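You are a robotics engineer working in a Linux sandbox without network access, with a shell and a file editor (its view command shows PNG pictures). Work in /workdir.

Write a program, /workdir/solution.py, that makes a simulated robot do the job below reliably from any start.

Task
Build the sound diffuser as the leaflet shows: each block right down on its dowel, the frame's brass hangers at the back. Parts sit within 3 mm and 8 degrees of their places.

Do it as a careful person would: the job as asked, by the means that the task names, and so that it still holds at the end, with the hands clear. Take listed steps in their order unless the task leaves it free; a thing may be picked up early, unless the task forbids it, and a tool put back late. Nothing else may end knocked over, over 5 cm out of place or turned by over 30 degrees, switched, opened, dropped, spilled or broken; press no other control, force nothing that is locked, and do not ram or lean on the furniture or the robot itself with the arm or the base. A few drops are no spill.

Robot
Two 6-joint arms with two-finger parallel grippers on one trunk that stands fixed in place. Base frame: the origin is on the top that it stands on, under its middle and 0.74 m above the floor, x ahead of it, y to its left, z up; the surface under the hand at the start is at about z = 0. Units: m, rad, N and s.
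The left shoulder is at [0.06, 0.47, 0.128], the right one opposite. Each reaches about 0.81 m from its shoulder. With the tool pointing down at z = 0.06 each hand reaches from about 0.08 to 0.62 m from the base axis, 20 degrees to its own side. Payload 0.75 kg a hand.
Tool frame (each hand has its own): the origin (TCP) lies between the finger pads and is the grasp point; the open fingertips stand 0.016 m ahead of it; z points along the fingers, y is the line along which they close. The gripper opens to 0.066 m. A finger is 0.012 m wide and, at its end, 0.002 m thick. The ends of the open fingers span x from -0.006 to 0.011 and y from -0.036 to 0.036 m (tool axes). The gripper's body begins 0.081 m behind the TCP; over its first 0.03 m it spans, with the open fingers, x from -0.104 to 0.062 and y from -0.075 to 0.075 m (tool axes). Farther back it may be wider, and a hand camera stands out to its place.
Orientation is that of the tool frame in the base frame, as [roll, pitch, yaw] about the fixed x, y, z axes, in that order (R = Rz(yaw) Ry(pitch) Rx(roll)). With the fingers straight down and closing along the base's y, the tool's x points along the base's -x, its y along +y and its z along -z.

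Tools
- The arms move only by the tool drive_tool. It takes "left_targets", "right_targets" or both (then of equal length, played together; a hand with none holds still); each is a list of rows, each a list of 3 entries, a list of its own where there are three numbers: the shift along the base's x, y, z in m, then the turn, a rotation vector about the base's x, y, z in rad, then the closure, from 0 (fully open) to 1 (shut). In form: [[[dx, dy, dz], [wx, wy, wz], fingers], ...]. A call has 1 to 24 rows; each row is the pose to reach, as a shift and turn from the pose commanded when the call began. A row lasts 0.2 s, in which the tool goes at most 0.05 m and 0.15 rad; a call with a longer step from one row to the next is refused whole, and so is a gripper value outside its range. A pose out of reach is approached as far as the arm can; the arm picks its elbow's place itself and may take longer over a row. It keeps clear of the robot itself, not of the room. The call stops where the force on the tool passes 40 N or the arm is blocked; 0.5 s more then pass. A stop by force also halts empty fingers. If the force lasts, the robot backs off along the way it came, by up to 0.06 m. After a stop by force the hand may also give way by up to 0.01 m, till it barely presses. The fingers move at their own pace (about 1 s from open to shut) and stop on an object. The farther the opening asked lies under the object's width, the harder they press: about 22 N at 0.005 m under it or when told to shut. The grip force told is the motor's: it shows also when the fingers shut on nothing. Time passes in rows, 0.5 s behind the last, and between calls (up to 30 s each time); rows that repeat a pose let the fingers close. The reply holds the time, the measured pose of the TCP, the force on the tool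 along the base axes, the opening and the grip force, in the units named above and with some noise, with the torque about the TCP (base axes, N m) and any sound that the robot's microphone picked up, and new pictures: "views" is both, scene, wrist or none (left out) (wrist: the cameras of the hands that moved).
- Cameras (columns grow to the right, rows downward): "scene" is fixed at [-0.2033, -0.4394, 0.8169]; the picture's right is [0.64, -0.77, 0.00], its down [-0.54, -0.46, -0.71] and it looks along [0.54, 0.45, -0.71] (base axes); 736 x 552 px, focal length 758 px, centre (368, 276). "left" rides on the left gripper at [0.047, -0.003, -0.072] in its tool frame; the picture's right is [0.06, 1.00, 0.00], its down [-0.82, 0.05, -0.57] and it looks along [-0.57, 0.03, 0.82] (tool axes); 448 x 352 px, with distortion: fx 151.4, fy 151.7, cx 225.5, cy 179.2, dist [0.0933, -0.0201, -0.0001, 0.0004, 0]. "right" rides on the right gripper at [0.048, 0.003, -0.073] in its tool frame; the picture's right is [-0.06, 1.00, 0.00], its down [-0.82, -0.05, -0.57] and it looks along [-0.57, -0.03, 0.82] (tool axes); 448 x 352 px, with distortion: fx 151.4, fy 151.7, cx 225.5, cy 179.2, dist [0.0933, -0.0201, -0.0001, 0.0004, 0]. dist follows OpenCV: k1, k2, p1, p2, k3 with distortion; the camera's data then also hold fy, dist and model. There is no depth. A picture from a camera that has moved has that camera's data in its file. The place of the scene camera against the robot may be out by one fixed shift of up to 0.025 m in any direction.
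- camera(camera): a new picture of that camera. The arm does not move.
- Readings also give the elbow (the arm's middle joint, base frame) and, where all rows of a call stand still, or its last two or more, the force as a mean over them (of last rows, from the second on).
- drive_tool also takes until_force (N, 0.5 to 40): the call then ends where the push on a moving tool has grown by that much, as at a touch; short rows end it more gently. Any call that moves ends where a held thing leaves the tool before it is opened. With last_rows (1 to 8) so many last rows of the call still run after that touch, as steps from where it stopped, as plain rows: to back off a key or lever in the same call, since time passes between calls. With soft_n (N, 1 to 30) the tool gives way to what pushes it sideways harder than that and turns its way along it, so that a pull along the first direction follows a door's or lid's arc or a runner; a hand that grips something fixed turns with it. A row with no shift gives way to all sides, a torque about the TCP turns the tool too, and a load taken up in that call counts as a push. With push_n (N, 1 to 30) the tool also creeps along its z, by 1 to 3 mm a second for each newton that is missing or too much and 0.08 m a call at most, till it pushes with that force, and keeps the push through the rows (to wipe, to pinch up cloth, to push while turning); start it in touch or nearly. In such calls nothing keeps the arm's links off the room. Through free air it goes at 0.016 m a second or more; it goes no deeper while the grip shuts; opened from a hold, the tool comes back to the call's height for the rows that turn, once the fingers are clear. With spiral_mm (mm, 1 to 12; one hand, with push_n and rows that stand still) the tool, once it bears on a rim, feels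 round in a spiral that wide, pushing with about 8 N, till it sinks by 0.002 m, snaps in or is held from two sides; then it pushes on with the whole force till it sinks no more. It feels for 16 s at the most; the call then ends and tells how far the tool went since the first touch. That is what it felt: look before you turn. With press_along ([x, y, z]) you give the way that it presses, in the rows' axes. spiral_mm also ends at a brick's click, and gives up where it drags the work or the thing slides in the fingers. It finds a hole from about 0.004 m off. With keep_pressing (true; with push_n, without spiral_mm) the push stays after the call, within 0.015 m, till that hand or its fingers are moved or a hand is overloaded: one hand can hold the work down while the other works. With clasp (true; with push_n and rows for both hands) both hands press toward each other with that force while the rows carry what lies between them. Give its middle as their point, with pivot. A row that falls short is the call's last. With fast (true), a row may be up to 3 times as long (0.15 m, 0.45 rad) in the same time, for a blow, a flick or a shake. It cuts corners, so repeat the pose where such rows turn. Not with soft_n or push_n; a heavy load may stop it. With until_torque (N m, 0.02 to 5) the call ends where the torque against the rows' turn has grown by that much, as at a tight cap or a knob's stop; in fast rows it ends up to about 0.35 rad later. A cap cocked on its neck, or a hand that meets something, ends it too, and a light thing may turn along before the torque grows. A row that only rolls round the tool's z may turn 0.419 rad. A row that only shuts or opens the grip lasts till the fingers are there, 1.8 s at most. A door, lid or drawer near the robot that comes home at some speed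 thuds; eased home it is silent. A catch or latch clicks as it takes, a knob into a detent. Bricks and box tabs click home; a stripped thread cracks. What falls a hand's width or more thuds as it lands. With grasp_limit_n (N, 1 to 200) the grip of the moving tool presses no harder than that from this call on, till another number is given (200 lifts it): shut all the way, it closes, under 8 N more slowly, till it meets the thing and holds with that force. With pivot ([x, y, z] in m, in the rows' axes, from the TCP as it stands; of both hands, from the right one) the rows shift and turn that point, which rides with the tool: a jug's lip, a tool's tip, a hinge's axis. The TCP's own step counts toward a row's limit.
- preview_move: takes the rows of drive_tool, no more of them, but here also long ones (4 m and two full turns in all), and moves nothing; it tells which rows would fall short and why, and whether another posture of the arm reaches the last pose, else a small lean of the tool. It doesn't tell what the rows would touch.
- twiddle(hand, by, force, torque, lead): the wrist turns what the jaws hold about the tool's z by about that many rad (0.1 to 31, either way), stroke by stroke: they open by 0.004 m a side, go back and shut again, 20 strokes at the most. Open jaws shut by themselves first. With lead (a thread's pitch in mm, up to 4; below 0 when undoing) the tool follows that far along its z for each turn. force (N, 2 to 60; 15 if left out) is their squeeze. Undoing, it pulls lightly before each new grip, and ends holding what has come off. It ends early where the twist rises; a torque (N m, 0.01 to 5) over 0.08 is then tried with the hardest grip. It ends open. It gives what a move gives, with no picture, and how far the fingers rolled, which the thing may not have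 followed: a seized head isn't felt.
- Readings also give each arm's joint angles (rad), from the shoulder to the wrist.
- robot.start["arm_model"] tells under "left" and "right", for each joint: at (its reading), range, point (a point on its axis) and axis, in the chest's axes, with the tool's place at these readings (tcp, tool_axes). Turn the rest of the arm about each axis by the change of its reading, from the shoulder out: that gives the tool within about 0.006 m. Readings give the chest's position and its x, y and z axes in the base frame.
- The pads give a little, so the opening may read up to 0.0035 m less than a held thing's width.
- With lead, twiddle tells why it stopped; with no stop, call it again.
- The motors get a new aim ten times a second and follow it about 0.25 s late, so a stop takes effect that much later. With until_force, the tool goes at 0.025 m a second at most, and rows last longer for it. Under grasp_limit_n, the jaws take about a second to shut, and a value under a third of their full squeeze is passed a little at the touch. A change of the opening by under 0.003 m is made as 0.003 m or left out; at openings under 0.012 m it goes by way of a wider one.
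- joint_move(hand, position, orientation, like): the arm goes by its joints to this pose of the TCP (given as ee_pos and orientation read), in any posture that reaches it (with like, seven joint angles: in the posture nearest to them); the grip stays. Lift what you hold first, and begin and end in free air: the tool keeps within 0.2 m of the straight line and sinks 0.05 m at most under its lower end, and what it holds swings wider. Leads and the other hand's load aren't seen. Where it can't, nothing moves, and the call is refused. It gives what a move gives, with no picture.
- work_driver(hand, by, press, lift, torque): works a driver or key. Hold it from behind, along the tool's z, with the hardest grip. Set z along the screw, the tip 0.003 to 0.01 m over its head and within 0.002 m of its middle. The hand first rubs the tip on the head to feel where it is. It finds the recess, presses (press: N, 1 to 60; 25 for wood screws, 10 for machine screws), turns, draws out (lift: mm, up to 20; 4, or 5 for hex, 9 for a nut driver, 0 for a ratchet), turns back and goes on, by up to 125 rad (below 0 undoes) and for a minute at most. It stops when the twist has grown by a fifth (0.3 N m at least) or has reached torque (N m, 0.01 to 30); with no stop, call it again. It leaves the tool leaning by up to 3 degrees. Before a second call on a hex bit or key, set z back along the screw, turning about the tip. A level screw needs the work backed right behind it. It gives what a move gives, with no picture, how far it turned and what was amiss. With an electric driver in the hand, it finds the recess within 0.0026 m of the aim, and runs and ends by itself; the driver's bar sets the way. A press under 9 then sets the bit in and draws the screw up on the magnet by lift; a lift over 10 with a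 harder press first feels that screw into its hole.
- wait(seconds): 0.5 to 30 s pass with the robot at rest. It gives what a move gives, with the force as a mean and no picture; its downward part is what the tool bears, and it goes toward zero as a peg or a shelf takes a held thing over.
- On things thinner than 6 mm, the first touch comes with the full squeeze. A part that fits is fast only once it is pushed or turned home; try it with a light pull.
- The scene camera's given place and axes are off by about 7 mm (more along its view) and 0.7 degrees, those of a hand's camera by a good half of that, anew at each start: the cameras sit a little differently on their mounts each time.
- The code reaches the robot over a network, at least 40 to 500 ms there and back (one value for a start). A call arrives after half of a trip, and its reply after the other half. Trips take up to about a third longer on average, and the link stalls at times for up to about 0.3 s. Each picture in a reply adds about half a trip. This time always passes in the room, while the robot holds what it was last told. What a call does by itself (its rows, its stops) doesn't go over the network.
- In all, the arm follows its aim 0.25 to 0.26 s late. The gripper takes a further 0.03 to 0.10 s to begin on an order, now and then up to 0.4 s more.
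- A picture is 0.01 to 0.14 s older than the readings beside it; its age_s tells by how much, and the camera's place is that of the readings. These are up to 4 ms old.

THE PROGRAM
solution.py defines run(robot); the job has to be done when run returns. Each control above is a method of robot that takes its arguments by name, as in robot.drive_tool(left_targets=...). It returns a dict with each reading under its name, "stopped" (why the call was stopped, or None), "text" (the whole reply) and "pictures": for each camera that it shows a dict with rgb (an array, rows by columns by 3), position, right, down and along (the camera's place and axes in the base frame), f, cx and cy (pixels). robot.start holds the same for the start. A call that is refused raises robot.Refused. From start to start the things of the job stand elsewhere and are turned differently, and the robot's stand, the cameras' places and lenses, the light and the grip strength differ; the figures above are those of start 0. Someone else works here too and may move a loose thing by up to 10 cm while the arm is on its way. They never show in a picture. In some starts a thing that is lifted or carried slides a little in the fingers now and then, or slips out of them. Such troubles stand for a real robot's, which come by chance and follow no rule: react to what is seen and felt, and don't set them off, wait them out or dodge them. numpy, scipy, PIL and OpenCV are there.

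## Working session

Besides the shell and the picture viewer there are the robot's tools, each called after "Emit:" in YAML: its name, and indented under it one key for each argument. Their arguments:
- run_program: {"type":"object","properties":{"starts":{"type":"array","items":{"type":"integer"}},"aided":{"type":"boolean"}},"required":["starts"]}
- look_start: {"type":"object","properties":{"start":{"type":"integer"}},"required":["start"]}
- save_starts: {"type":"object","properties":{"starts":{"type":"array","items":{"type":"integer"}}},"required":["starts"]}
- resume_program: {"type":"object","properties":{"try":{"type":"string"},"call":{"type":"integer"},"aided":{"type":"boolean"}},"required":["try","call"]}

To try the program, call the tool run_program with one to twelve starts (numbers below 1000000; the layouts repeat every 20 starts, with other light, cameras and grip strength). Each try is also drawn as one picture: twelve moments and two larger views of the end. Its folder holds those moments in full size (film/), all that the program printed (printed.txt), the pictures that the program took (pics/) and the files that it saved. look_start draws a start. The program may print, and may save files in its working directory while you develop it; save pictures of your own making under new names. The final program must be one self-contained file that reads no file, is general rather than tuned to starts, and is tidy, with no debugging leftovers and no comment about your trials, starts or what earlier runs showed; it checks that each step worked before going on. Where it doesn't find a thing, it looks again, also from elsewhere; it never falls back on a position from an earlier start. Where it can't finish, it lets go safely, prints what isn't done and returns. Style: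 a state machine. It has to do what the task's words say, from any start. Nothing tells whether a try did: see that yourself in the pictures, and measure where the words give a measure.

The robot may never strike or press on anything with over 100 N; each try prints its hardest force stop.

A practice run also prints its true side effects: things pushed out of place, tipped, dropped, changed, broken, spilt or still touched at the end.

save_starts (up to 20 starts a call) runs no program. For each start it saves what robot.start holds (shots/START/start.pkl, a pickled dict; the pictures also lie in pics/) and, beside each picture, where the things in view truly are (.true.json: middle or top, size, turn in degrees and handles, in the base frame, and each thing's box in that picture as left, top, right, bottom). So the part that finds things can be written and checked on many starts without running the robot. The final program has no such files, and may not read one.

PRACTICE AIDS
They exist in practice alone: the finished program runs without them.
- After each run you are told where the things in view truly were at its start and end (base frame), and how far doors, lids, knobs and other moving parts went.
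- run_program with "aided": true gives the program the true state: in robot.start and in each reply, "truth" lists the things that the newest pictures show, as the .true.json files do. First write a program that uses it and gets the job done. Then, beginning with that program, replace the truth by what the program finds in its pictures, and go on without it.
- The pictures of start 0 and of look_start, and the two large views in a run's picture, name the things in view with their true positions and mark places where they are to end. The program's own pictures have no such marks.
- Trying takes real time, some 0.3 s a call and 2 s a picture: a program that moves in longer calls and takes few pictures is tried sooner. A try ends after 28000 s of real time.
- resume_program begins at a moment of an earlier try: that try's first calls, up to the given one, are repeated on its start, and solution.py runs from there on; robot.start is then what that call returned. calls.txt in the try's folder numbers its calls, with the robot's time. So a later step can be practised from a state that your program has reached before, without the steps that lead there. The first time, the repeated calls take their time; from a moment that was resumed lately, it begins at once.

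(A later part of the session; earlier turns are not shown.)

View /workdir/m.png

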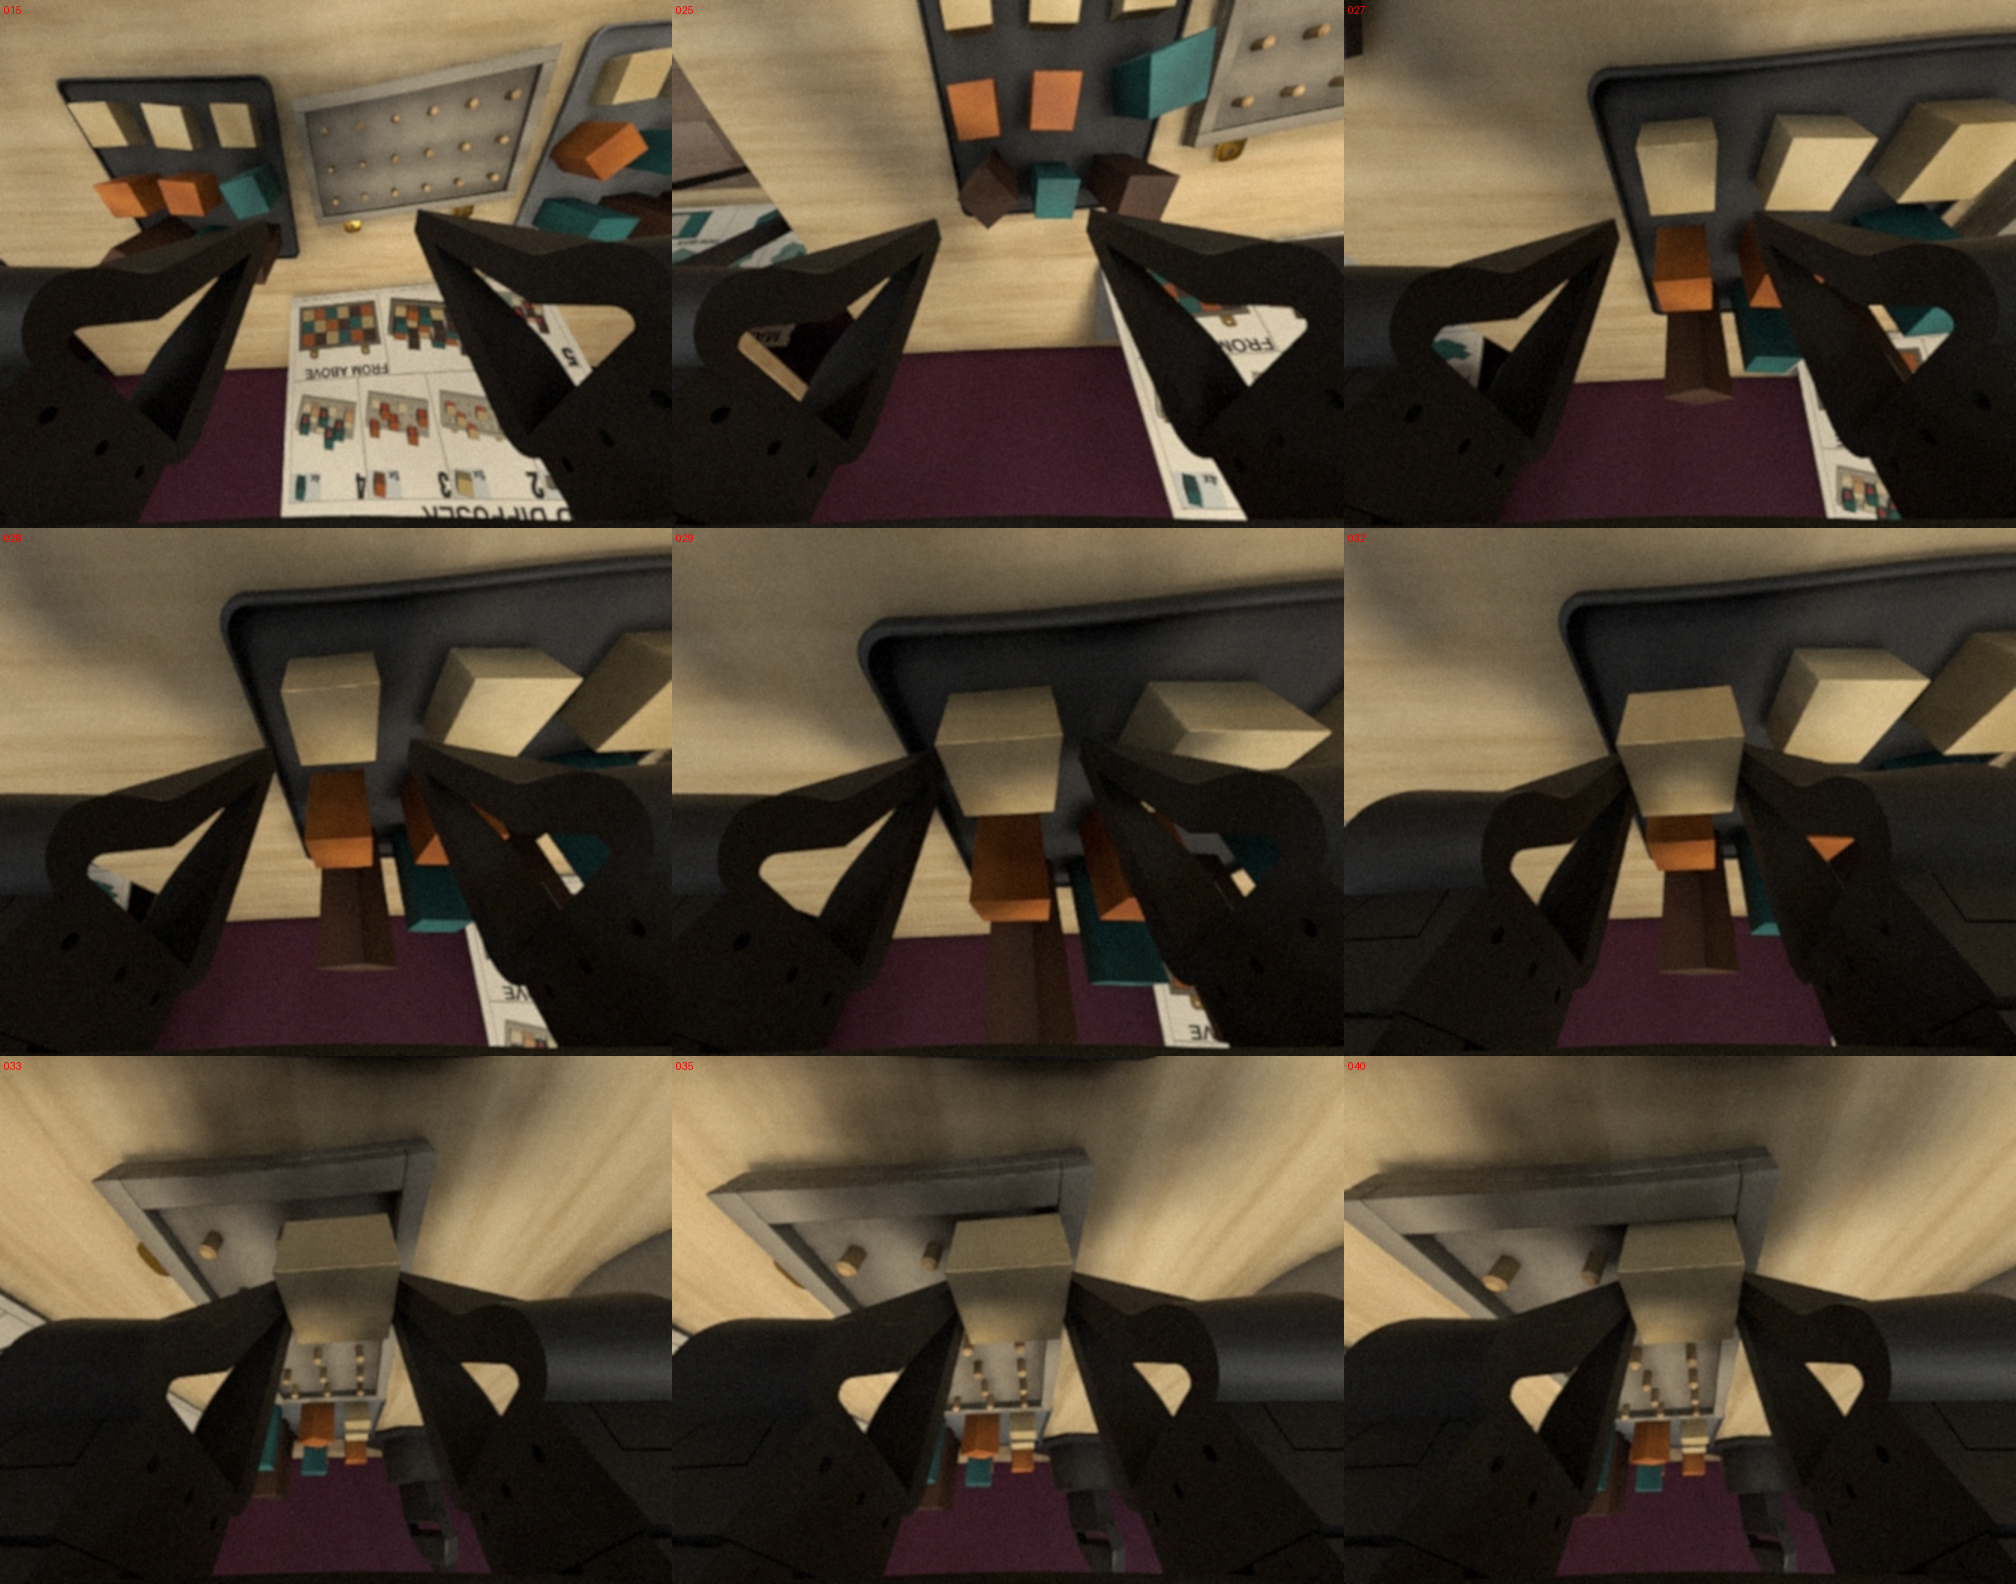

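Emit:
run_program:
  starts: [5016]
  aided: true

```text
start 5016: the program ran to its end; ended at 114 s after 45 calls; force stops 0; side effects: none; picture: runs/040_start5016/film.png
truly, at the start (base frame, m): diffuser frame middle [0.261, 0.051, 0.016], turned -85.0 degrees; extra long block middle [0.334, 0.396, 0.057], turned -88.0 degrees; extra long block middle [0.349, -0.15, 0.057], turned -95.0 degrees; extra long block middle [0.335, 0.327, 0.057], turned -86.0 degrees; long block middle [0.352, -0.22, 0.044], turned -95.0 degrees; long block middle [0.335, 0.256, 0.044], turned -94.0 degrees; extra long block middle [0.34, -0.283, 0.057], turned -52.0 degrees; medium block middle [0.264, 0.393, 0.032], turned -92.0 degrees; long block middle [0.273, -0.139, 0.044], turned 14.0 degrees; long block middle [0.264, 0.323, 0.044], turned -95.0 degrees; medium block middle [0.279, -0.222, 0.032], turned -95.0 degrees; medium block middle [0.257, 0.241, 0.032], turned -129.0 degrees; medium block middle [0.28, -0.29, 0.032], turned -87.0 degrees; medium block middle [0.191, 0.391, 0.032], turned -93.0 degrees; short block middle [0.211, -0.15, 0.019], turned -91.0 degrees; short block middle [0.193, 0.322, 0.019], turned -85.0 degrees
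truly, at the end (base frame, m): diffuser frame middle [0.261, 0.052, 0.016], turned -85.0 degrees; extra long block middle [0.334, 0.396, 0.057], turned -88.0 degrees; extra long block middle [0.349, -0.15, 0.057], turned -95.0 degrees; extra long block middle [0.335, 0.327, 0.057], turned -86.0 degrees; long block middle [0.352, -0.22, 0.044], turned -95.0 degrees; long block middle [0.335, 0.256, 0.044], turned -94.0 degrees; extra long block middle [0.34, -0.283, 0.057], turned -52.0 degrees; medium block middle [0.264, 0.393, 0.032], turned -92.0 degrees; long block middle [0.273, -0.139, 0.044], turned 14.0 degrees; long block middle [0.264, 0.323, 0.044], turned -95.0 degrees; medium block middle [0.279, -0.222, 0.032], turned -95.0 degrees; medium block middle [0.257, 0.241, 0.032], turned -129.0 degrees; medium block middle [0.28, -0.29, 0.032], turned -87.0 degrees; medium block middle [0.191, 0.391, 0.032], turned -93.0 degrees; short block middle [0.211, -0.15, 0.019], turned -91.0 degrees; short block middle [0.193, 0.322, 0.019], turned -85.0 degrees
Not done: 3 of the short blocks.
Not done: 5 of the medium blocks.
Not done: 4 of the long blocks.
Not done: 4 of the extra long blocks.
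The diffuser has not passed the last look.
seated 2 calls 45
```

```bash
cd /workdir && grep -v "^   [0-9]* t" runs/040_start5016/log.txt | cut -c1-200 | head -70; ls runs/040_start5016/pics | grep png | tr '\n' ' '; cat runs/039_start5016/pics/040_right.json; python3 - <<'E'
from PIL import Image,ImageDraw
import glob
fs=['039_start5016/pics/%s_right.png'%f for f in ('035','040','041','042','047','049','051','053')]
im=Image.new('RGB',(500*4,500*2))
for k,f in enumerate(fs):
    p=Image.open('runs/'+f).convert('RGB').crop((160,50,310,200)).resize((500,500),Image.BICUBIC)
    p=p.point(lambda v:int(255*(v/255)**.7))
    ImageDraw.Draw(p).text((4,4),f,fill=(255,0,0)); im.paste(p,(k%4*500,k//4*500))
im.save('m.png')
E
```

```text
== survey call 0 t 0 real 0 cpu 0
   1 WATCH cam [0.4 -0.0 0.0|0.0 -0.0 0.1] fr [0.7 0. ] 84 F84 g96 
   2 WATCH cam [2.3 -2.1 -1.7|-0.5 -0.2 -0.6] fr [ 2.6 -4.2] 86 F86 g97 
   3 WATCH cam [-1.2 1.7 -0.3|0.3 0.2 -0.7] fr [-1.3  0.4] 85 F84 g98 
   4 WATCH cam [-0.7 0.8 -0.7|-0.0 -0.1 -0.1] fr [0.1 0.6] 85 F84 g97 
   5 WATCH cam [0.1 -0.1 3.1|0.2 -0.1 -0.4] fr [ 0.9 -1.3] 93 F92 g99 
   5 WATCH cam [0.1 0.0 0.1|0.0 -0.0 0.0] fr [0.2 0.1] 92 F91 x98 m99 l98 s100 x95 m99 s100 l99 m97 s66 s79 g99 
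   6 WATCH cam [0.1 -0.5 -0.1|-0.1 0.1 0.1] fr [-0.5 -0.4] 92 F91 m95 l99 s100 x97 m99 s95 l92 m100 g97 s25 
   7 WATCH cam [-0.2 0.4 -0.0|0.0 0.1 -0.1] fr [-0.1 -0. ] 96 F95 x98 m100 l96 s86 x97 m97 s100 l100 m88 s42 g97 s24 
   8 WATCH cam [0.1 0.1 -0.8|0.0 -0.1 -0.1] fr [-0.  -0.8] 0 x100 l78 x98 s45 g98 s25 
   9 WATCH cam [-0.4 0.4 -0.3|0.1 0.0 -0.1] fr [0.2 0.3] 0 x100 l96 x89 g98 s31 
   10 WATCH cam [0.2 0.0 0.6|0.0 -0.0 0.0] fr [0.1 0.2] 90 F90 x74 m96 l98 s100 x98 m98 s100 l97 m100 g96 
   11 WATCH cam [-0.3 0.2 0.2|-0.0 -0.0 -0.1] fr [-0.1 -0.1] 86 F85 x79 m97 l97 x95 m100 s100 l78 m100 g99 
   12 WATCH cam [2.1 -0.5 0.0|0.2 0.2 0.1] fr [1.1 0.7] 87 F87 m89 l95 s93 x90 l88 g84 
   13 WATCH cam [-4.2 -6.6 -3.2|0.8 0.4 -0.3] fr [-4.1 -1.6] 82 F82 x80 m96 l90 s90 x80 s97 l95 g96 
   14 WATCH cam [2.2 2.2 4.1|0.1 -0.1 0.5] fr [3.5 1.4] 93 F92 g97 
   14 WATCH cam [-0.1 -0.0 -0.2|0.0 -0.0 -0.0] fr [ 0. -0.] 92 F92 x84 s100 l98 m99 x87 s68 l93 m92 g97 
   15 WATCH cam [0.4 0.7 0.5|-0.0 0.1 0.0] fr [0.5 0.2] 89 F88 x79 s92 l97 m97 x94 s75 l88 m95 g97 
   16 WATCH cam [0.2 0.2 -0.0|0.0 0.0 0.1] fr [0.2 0.1] 88 F88 x93 s86 l86 m95 s94 l94 m95 g89 
   17 WATCH cam [2.5 -1.1 -2.4|-0.1 -0.0 0.3] fr [1.7 1.1] 87 F86 x89 l82 m93 x91 l71 m98 g100 
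   18 WATCH cam [0.2 0.3 1.2|-0.1 -0.1 -0.0] fr [0.2 0.1] 87 F87 x84 s100 l99 m97 x84 s100 l89 m92 g95 
   18 WATCH cam [-0.0 0.1 0.1|-0.0 -0.0 -0.0] fr [0.1 0. ] 88 F87 x84 s100 l99 m97 x84 s100 l90 m92 s85 g95 
   19 WATCH cam [-0.1 0.5 0.6|-0.0 0.1 -0.0] fr [0.4 0.1] 79 F78 s75 l96 m87 x88 s84 l93 m97 s97 g94 
   20 WATCH cam [0.6 -0.7 -0.5|-0.1 0.1 0.1] fr [0.2 0.2] 88 F88 x87 s96 l98 m84 x82 s100 l89 m100 s100 g97 
   lost 0 frame [246.53  49.26  -0.18] -85.05467878886245 fixtures [array([510.66,  85.87, -22.5 ]), array([200., 730.,   0.]), array([ 200. , -649.9,    0. ])]
== search call 20 t 60 real 71 cpu 15
   lost 0 frame [246.53  49.26  -0.18] -85.05467878886245 fixtures [array([510.66,  85.87, -22.5 ]), array([200., 730.,   0.]), array([ 200. , -649.9,    0. ])]
== choose call 20 t 60 real 71 cpu 15
   plan right short [ 204. -290.    5.] -> (2, 5) lean 15 tip 16.0
== approach call 20 t 60 real 72 cpu 16
   21 WATCH cam [-0.1 0.6 2.1|0.1 0.4 0.3] fr [0.4 0.4] 0 s93 l77 m93 x86 s94 l90 m95 *s98 g92 
      hole short [None, np.False_] False
== grasp call 21 t 62 real 74 cpu 16
   22 WATCH cam [-0.4 -0.4 0.0|-0.1 0.2 0.0] fr [0.1 0.1] 0 s97 l72 m97 x87 s89 m94 *s100 g97 
   23 WATCH cam [-0.6 -0.1 0.7|-0.0 0.2 0.1] fr [ 0.1 -0.1] 0 s100 l70 m95 x85 s75 m93 *s95 g93 
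   25 WATCH cam [0.1 0.1 0.2|-0.0 0.1 -0.1] fr [0. 0.] 0 s96 l78 x89 s94 m94 *s100 held [-0.0 -0.2 -0.5|0.3 1.2 -0.2]
   truth [0.211, -0.15, 0.019] yaw -91.0 tilt 0 est-true [  -4.5 -138.8   32.1] frame [0.261, 0.051, 0.016] -85.0
== bring call 25 t 69 real 81 cpu 16
   26 WATCH cam [-0.7 -0.1 0.2|0.0 0.3 0.2] fr [-0.6  1.9] 87 F86 x100 m95 s99 x90 m93 s93 l99 *s84 held [0.0 0.0 0.6|-0.2 0.5 0.1]
== insert call 26 t 73 real 85 cpu 17
   27 WATCH cam [-0.2 0.4 0.2|0.0 -0.0 0.0] fr [-0.1  0.1] 87 F86 x97 m93 s99 m97 s96 l97 *s85 held [0.1 0.1 -0.5|0.1 -0.1 -0.1]
      misfit [-0.3 -0.8 21.4|-0.0 0.1 0.2] aim [[0. 0.]]
      misfit [0.2 -0.6 9.6|0.1 0.0 -0.0] aim []
== press call 28 t 77 real 90 cpu 17
   29 WATCH cam [-0.8 -0.9 -0.3|0.1 -0.1 0.1] fr [-0.1 -0.5] 83 F82 x98 m94 s94 m87 s100 l90 *s78 held [0.5 -0.0 -0.1|0.0 1.5 0.3]
      misfit [-0.2 -0.1 0.5|-1.1 -0.3 -0.4] aim []
   truth [0.211, -0.15, 0.019] yaw -91.0 tilt 0 est-true [ 6.7 99.1 11.3] frame [0.261, 0.051, 0.016] -85.0
   HOME r 0 (2, 5) tool-axes [-0.   0.2 -0.5] [-0.2 -0.1 0.5|-1.1 -0.3 -0.4]
== release call 29 t 79 real 92 cpu 17
   31 WATCH cam [0.6 0.1 0.4|-0.1 0.2 -0.1] fr [0.1 0.1] 88 F86 x96 m96 l59 s99 x62 m96 s96 l99 *S95 g95 
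      misfit [-0.1 0.4 0.4|0.9 -0.2 -0.2] aim []
   truth [0.211, -0.15, 0.019] yaw -91.0 tilt 0 est-true [ 6.8 99.2 11.3] frame [0.261, 0.051, 0.016] -85.0
   SEATED (2, 5) [-0.1 0.4 0.4|0.9 -0.2 -0.2]
== choose call 31 t 82 real 96 cpu 18
   plan right short [ 208. -220.    5.] -> (1, 4) lean 8 tip 19.5
== approach call 31 t 82 real 97 cpu 18
   32 WATCH cam [-0.1 -1.0 1.0|0.2 0.2 0.2] fr [ 0.3 -1. ] 82 F85 x87 *s98 l99 m96 x96 s93 l80 m94 S69 g91 
      hole short [None, np.False_] False
== grasp call 32 t 87 real 100 cpu 19
   33 WATCH cam [-0.4 0.1 0.4|-0.0 0.2 0.0] fr [ 0. -0.] 0 F87 x88 *s95 l99 m97 x97 s94 m95 g89 
   34 WATCH cam [-0.3 0.1 0.4|-0.0 0.1 0.0] fr [ 0. -0.] 0 x84 *s87 l98 m94 x96 s95 m94 g83 
   36 WATCH cam [0.2 -0.4 0.1|0.0 0.0 0.0] fr [-0.  0.] 0 F88 *s98 l97 m93 x97 s97 m91 held [0.0 -0.1 -0.0|0.3 1.4 0.3]
   truth [0.211, -0.15, 0.019] yaw -91.0 tilt 0 est-true [ -1.8 -70.6  31.9] frame [0.261, 0.051, 0.016] -85.0
== bring call 36 t 93 real 108 cpu 19
   37 WATCH cam [-1.0 -1.2 -0.3|0.1 0.1 0.1] fr [-0.6 -0.5] 89 F88 x80 m92 l93 s97 x95 m80 s96 l96 *s80 S91 held [-0.1 0.1 0.4|-0.1 0.1 0.2]
== insert call 37 t 97 real 113 cpu 20
   38 WATCH cam [-0.4 0.0 0.2|-0.0 0.0 -0.0] fr [-0.2  0. ] 87 F86 m91 l64 s100 x63 m90 s97 l98 *s85 S88 held [0.1 0.0 -0.0|-0.0 0.2 0.1]
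      misfit [0.7 0.0 34.1|-0.2 -0.0 -0.4] aim [[-1.5 -0. ]]
      misfit [-0.5 1.1 23.5|-0.1 0.1 -0.1] aim []
   40 WATCH cam [-0.2 -0.1 0.1|-0.0 0.1 -0.0] fr [-0.2 -0. ] 85 F85 m91 l57 s96 x61 m89 s95 l97 *s87 S85 held [0.0 -0.0 -0.2|-0.0 -0.0 0.1]
000_left.png 000_right.png 000_scene.png 001_left.png 002_left.png 003_left.png 005_left.png 006_left.png 008_left.png 010_left.png 011_left.png 012_left.png 014_left.png 015_left.png 017_right.png 019_right.png 020_right.png 022_right.png 023_right.png 025_right.png 026_right.png 027_right.png 029_right.png 030_right.png 032_right.png 033_right.png 035_right.png 037_right.png 038_right.png 041_right.png 044_right.png 045_right.png 047_right.png 048_right.png 050_right.png 052_right.png 053_right.png 056_right.png 059_right.png 061_right.png {"position": [0.2168, -0.1097, 0.0958], "right": [-0.9995, -0.0265, -0.0139], "down": [-0.0273, 0.6159, 0.7873], "along": [-0.0123, 0.7874, -0.6164], "f": 151.4, "cx": 225.5, "cy": 179.2, "fy": 151.7, "dist": [0.0933, -0.0201, -0.0001, 0.0004, 0], "model": "radial", "age_s": 0.09}
```

View /workdir/m.png

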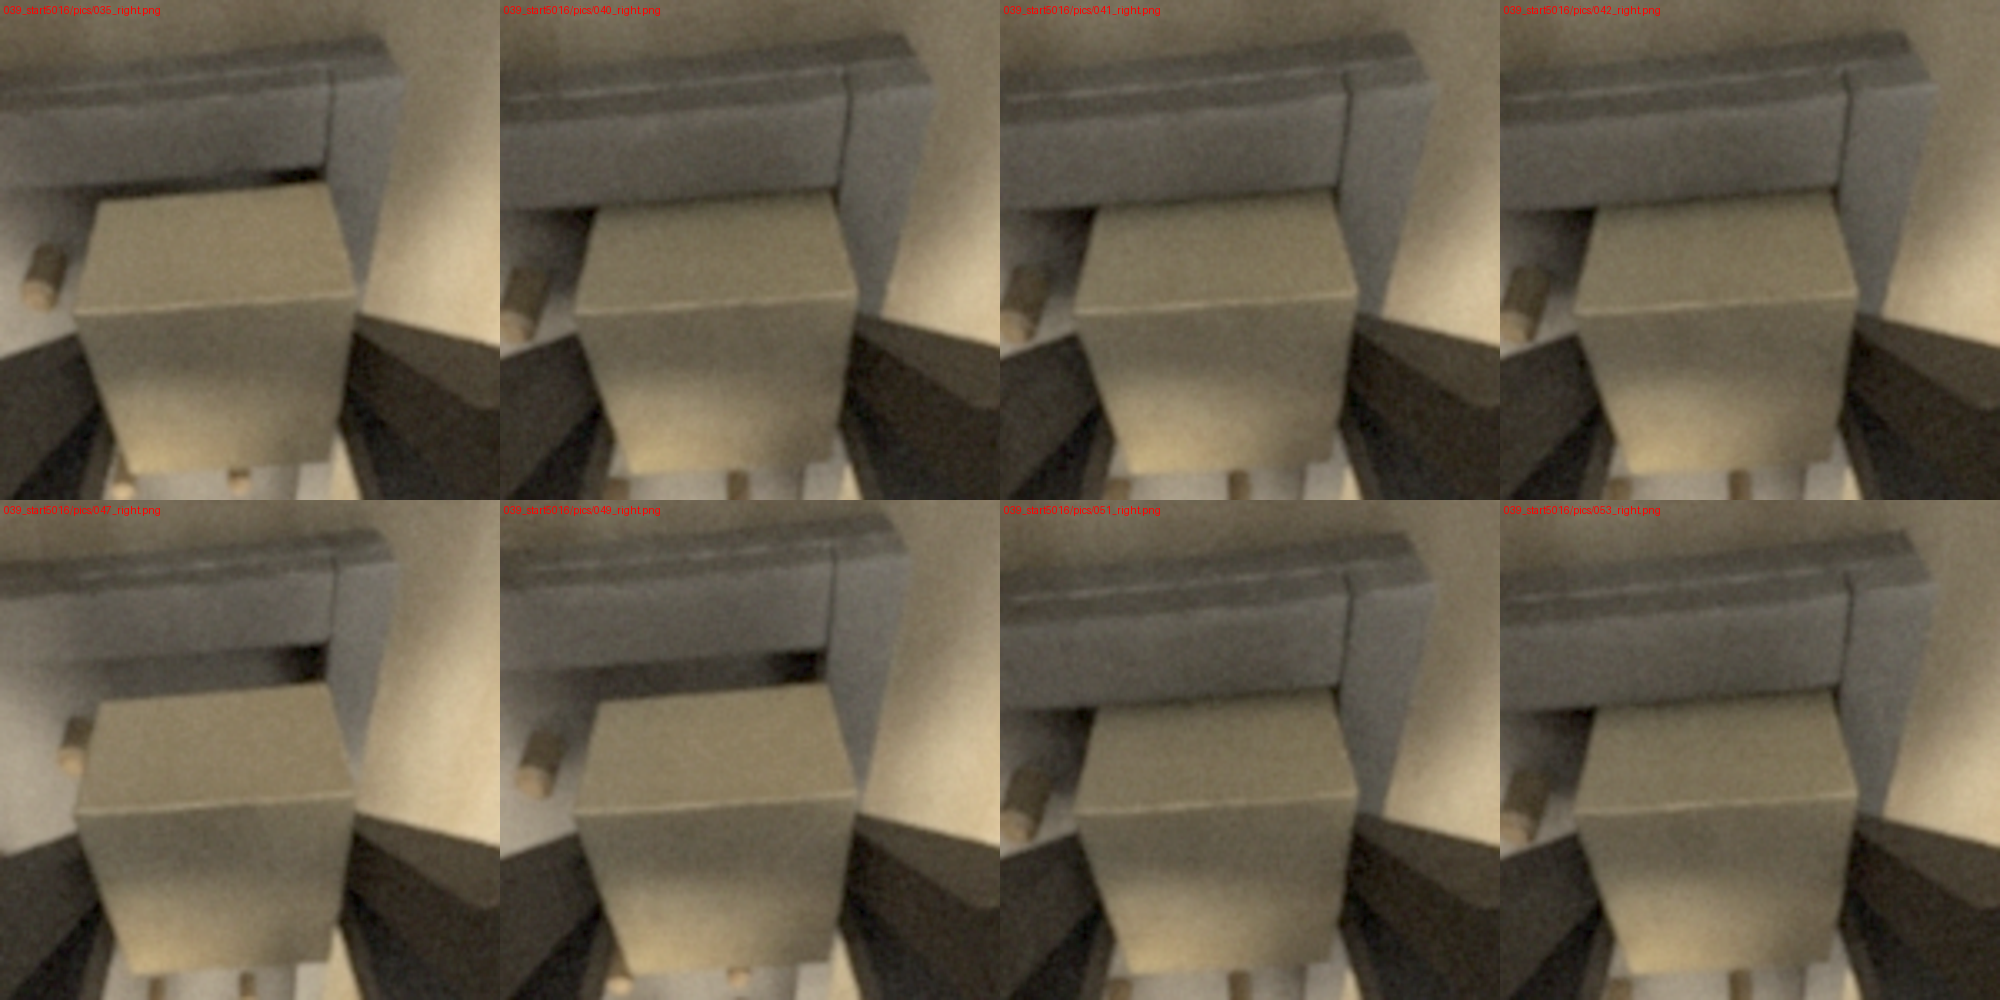

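```bash
cd /workdir && for f in 033 035 037 038; do echo $f $(cat runs/040_start5016/pics/${f}_right.json | cut -c1-170); done; for f in 033 035 040 041 042 051 053; do echo $f $(cat runs/039_start5016/pics/${f}_right.json | cut -c1-170); done; python3 - <<'E'
from PIL import Image,ImageDraw
import glob
fs=['039_start5016/pics/040','040_start5016/pics/035','040_start5016/pics/037','039_start5016/pics/042']
im=Image.new('RGB',(1000*2,750*2))
for k,f in enumerate(fs):
    p=Image.open('runs/'+f+'_right.png').convert('RGB').crop((20,40,320,265)).resize((1000,750),Image.BICUBIC)
    p=p.point(lambda v:int(255*(v/255)**.7))
    ImageDraw.Draw(p).text((4,4),f,fill=(255,0,0)); im.paste(p,(k%2*1000,k//2*750))
im.save('m.png')
E
```

```text
033 {"position": [0.1401, -0.2859, 0.0927], "right": [0.0018, 0.9998, 0.0205], "down": [0.6192, -0.0172, 0.785], "along": [0.7852, 0.0113, -0.6191], "f": 151.4, "cx": 225.5,
035 {"position": [0.1407, -0.2859, 0.1227], "right": [0.0011, 0.9998, 0.0171], "down": [0.6126, -0.0142, 0.7902], "along": [0.7904, 0.0097, -0.6125], "f": 151.4, "cx": 225.5,
037 {"position": [0.2195, -0.1155, 0.1398], "right": [-0.9991, -0.0404, -0.0115], "down": [-0.0345, 0.6316, 0.7746], "along": [-0.024, 0.7743, -0.6324], "f": 151.4, "cx": 225
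038 {"position": [0.2192, -0.1152, 0.1212], "right": [-0.9988, -0.0464, -0.0088], "down": [-0.036, 0.6286, 0.7769], "along": [-0.0304, 0.7763, -0.6296], "f": 151.4, "cx": 225
033 {"position": [0.2261, -0.1118, 0.1276], "right": [-0.9997, -0.0177, -0.0177], "down": [-0.025, 0.6368, 0.7707], "along": [-0.0024, 0.7709, -0.637], "f": 151.4, "cx": 225.
035 {"position": [0.2173, -0.1118, 0.1119], "right": [-0.9996, -0.0255, -0.0137], "down": [-0.0267, 0.6327, 0.7739], "along": [-0.0111, 0.774, -0.6332], "f": 151.4, "cx": 225
040 {"position": [0.2168, -0.1097, 0.0958], "right": [-0.9995, -0.0265, -0.0139], "down": [-0.0273, 0.6159, 0.7873], "along": [-0.0123, 0.7874, -0.6164], "f": 151.4, "cx": 22
041 {"position": [0.2167, -0.1096, 0.0958], "right": [-0.9996, -0.0234, -0.0152], "down": [-0.0264, 0.616, 0.7873], "along": [-0.009, 0.7874, -0.6163], "f": 151.4, "cx": 225.
042 {"position": [0.2167, -0.1095, 0.0957], "right": [-0.9997, -0.021, -0.0145], "down": [-0.0243, 0.6154, 0.7878], "along": [-0.0075, 0.7879, -0.6156], "f": 151.4, "cx": 225
051 {"position": [0.2168, -0.1092, 0.0959], "right": [-0.9996, -0.0227, -0.0161], "down": [-0.0266, 0.6174, 0.7862], "along": [-0.0079, 0.7862, -0.6178], "f": 151.4, "cx": 22
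053 {"position": [0.2172, -0.1093, 0.0958], "right": [-0.9997, -0.0214, -0.0135], "down": [-0.0239, 0.6154, 0.7878], "along": [-0.0087, 0.7879, -0.6157], "f": 151.4, "cx": 22
```

View /workdir/m.png

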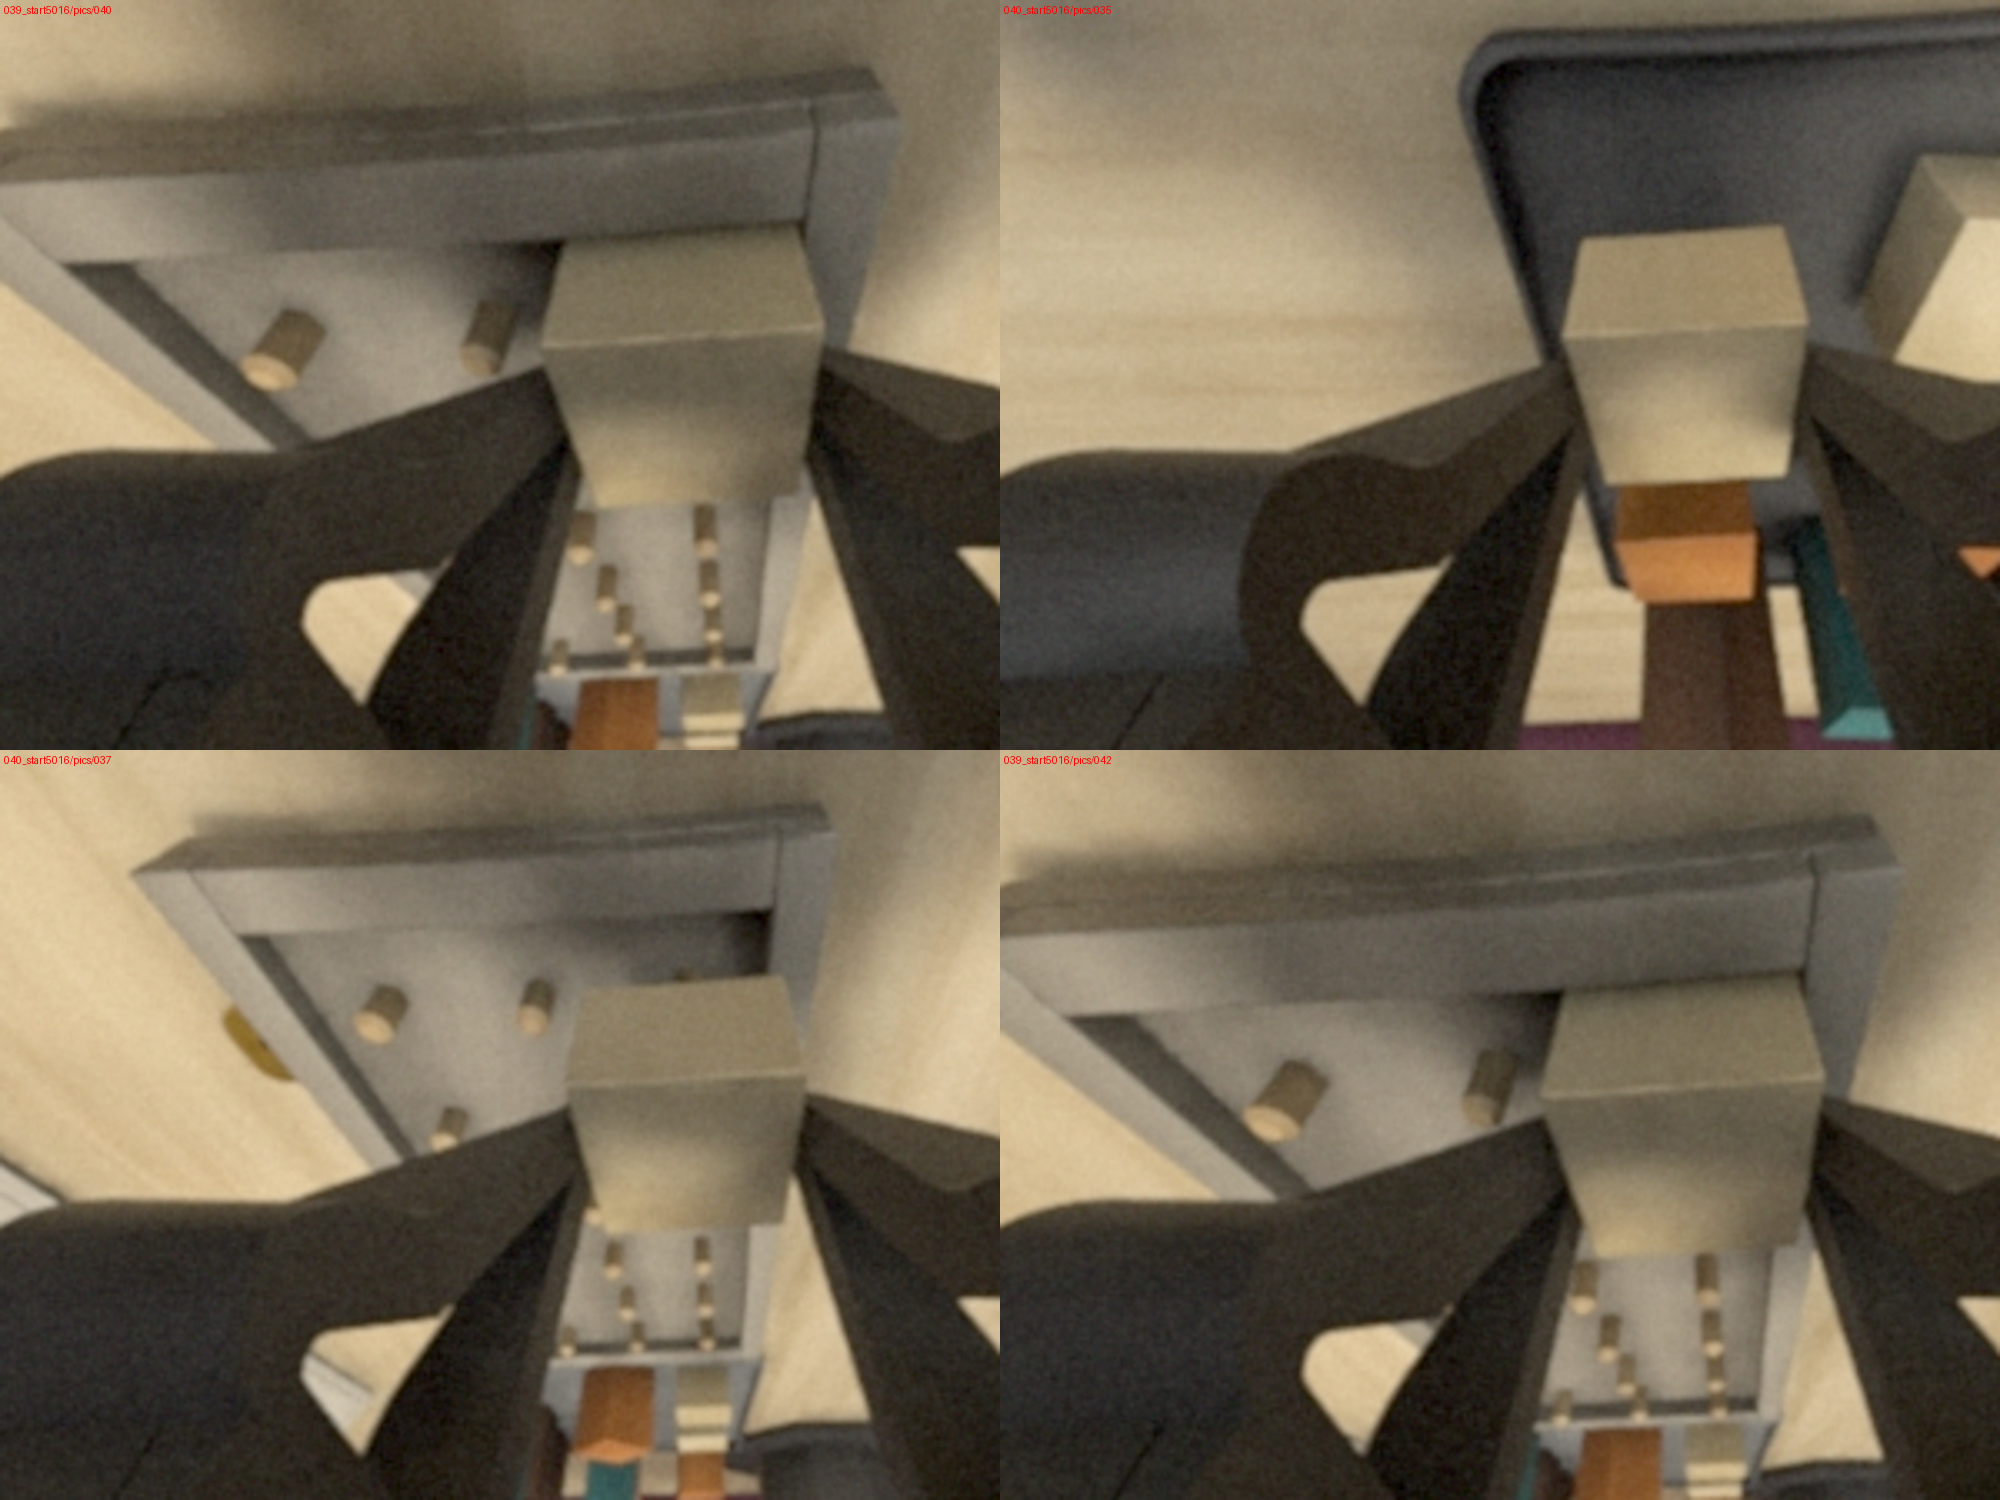

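```bash
cd /workdir && for f in 030 032 033 041; do echo $f $(cat runs/040_start5016/pics/${f}_right.json | cut -c1-170); done; for f in 027 028 029 032; do echo $f $(cat runs/039_start5016/pics/${f}_right.json | cut -c1-170); done; python3 - <<'E'
from PIL import Image,ImageDraw
import glob
fs=['039_start5016/pics/040','040_start5016/pics/041','039_start5016/pics/029','040_start5016/pics/033']
im=Image.new('RGB',(1000*2,750*2))
for k,f in enumerate(fs):
    p=Image.open('runs/'+f+'_right.png').convert('RGB').crop((110,50,330,215)).resize((1000,750),Image.BICUBIC)
    p=p.point(lambda v:int(255*(v/255)**.6))
    ImageDraw.Draw(p).text((4,4),f,fill=(255,0,0)); im.paste(p,(k%2*1000,k//2*750))
im.save('m.png')
E
```

```text
030 {"position": [0.1415, -0.2852, 0.1492], "right": [0.0078, 0.9999, 0.0112], "down": [0.6217, -0.0136, 0.7832], "along": [0.7833, 0.0009, -0.6217], "f": 151.4, "cx": 225.5,
032 {"position": [0.141, -0.2864, 0.1242], "right": [0.0098, 0.9999, 0.0102], "down": [0.6164, -0.014, 0.7873], "along": [0.7874, -0.0014, -0.6165], "f": 151.4, "cx": 225.5,
033 {"position": [0.1401, -0.2859, 0.0927], "right": [0.0018, 0.9998, 0.0205], "down": [0.6192, -0.0172, 0.785], "along": [0.7852, 0.0113, -0.6191], "f": 151.4, "cx": 225.5,
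041 {"position": [0.2188, -0.1148, 0.1003], "right": [-0.999, -0.0425, -0.0099], "down": [-0.0342, 0.6234, 0.7811], "along": [-0.027, 0.7807, -0.6242], "f": 151.4, "cx": 225.
027 {"position": [0.1419, -0.283, 0.1404], "right": [0.0287, 0.9995, 0.0136], "down": [0.622, -0.0285, 0.7826], "along": [0.7825, -0.014, -0.6225], "f": 151.4, "cx": 225.5, "
028 {"position": [0.1464, -0.282, 0.1139], "right": [0.0312, 0.9994, 0.0129], "down": [0.6168, -0.0294, 0.7866], "along": [0.7865, -0.0166, -0.6173], "f": 151.4, "cx": 225.5,
029 {"position": [0.1458, -0.2813, 0.0824], "right": [0.0294, 0.9995, 0.0103], "down": [0.6191, -0.0262, 0.7849], "along": [0.7848, -0.0167, -0.6195], "f": 151.4, "cx": 225.5
032 {"position": [0.1468, -0.2799, 0.1116], "right": [0.033, 0.9994, 0.0063], "down": [0.6146, -0.0253, 0.7884], "along": [0.7882, -0.0222, -0.6151], "f": 151.4, "cx": 225.5,
```

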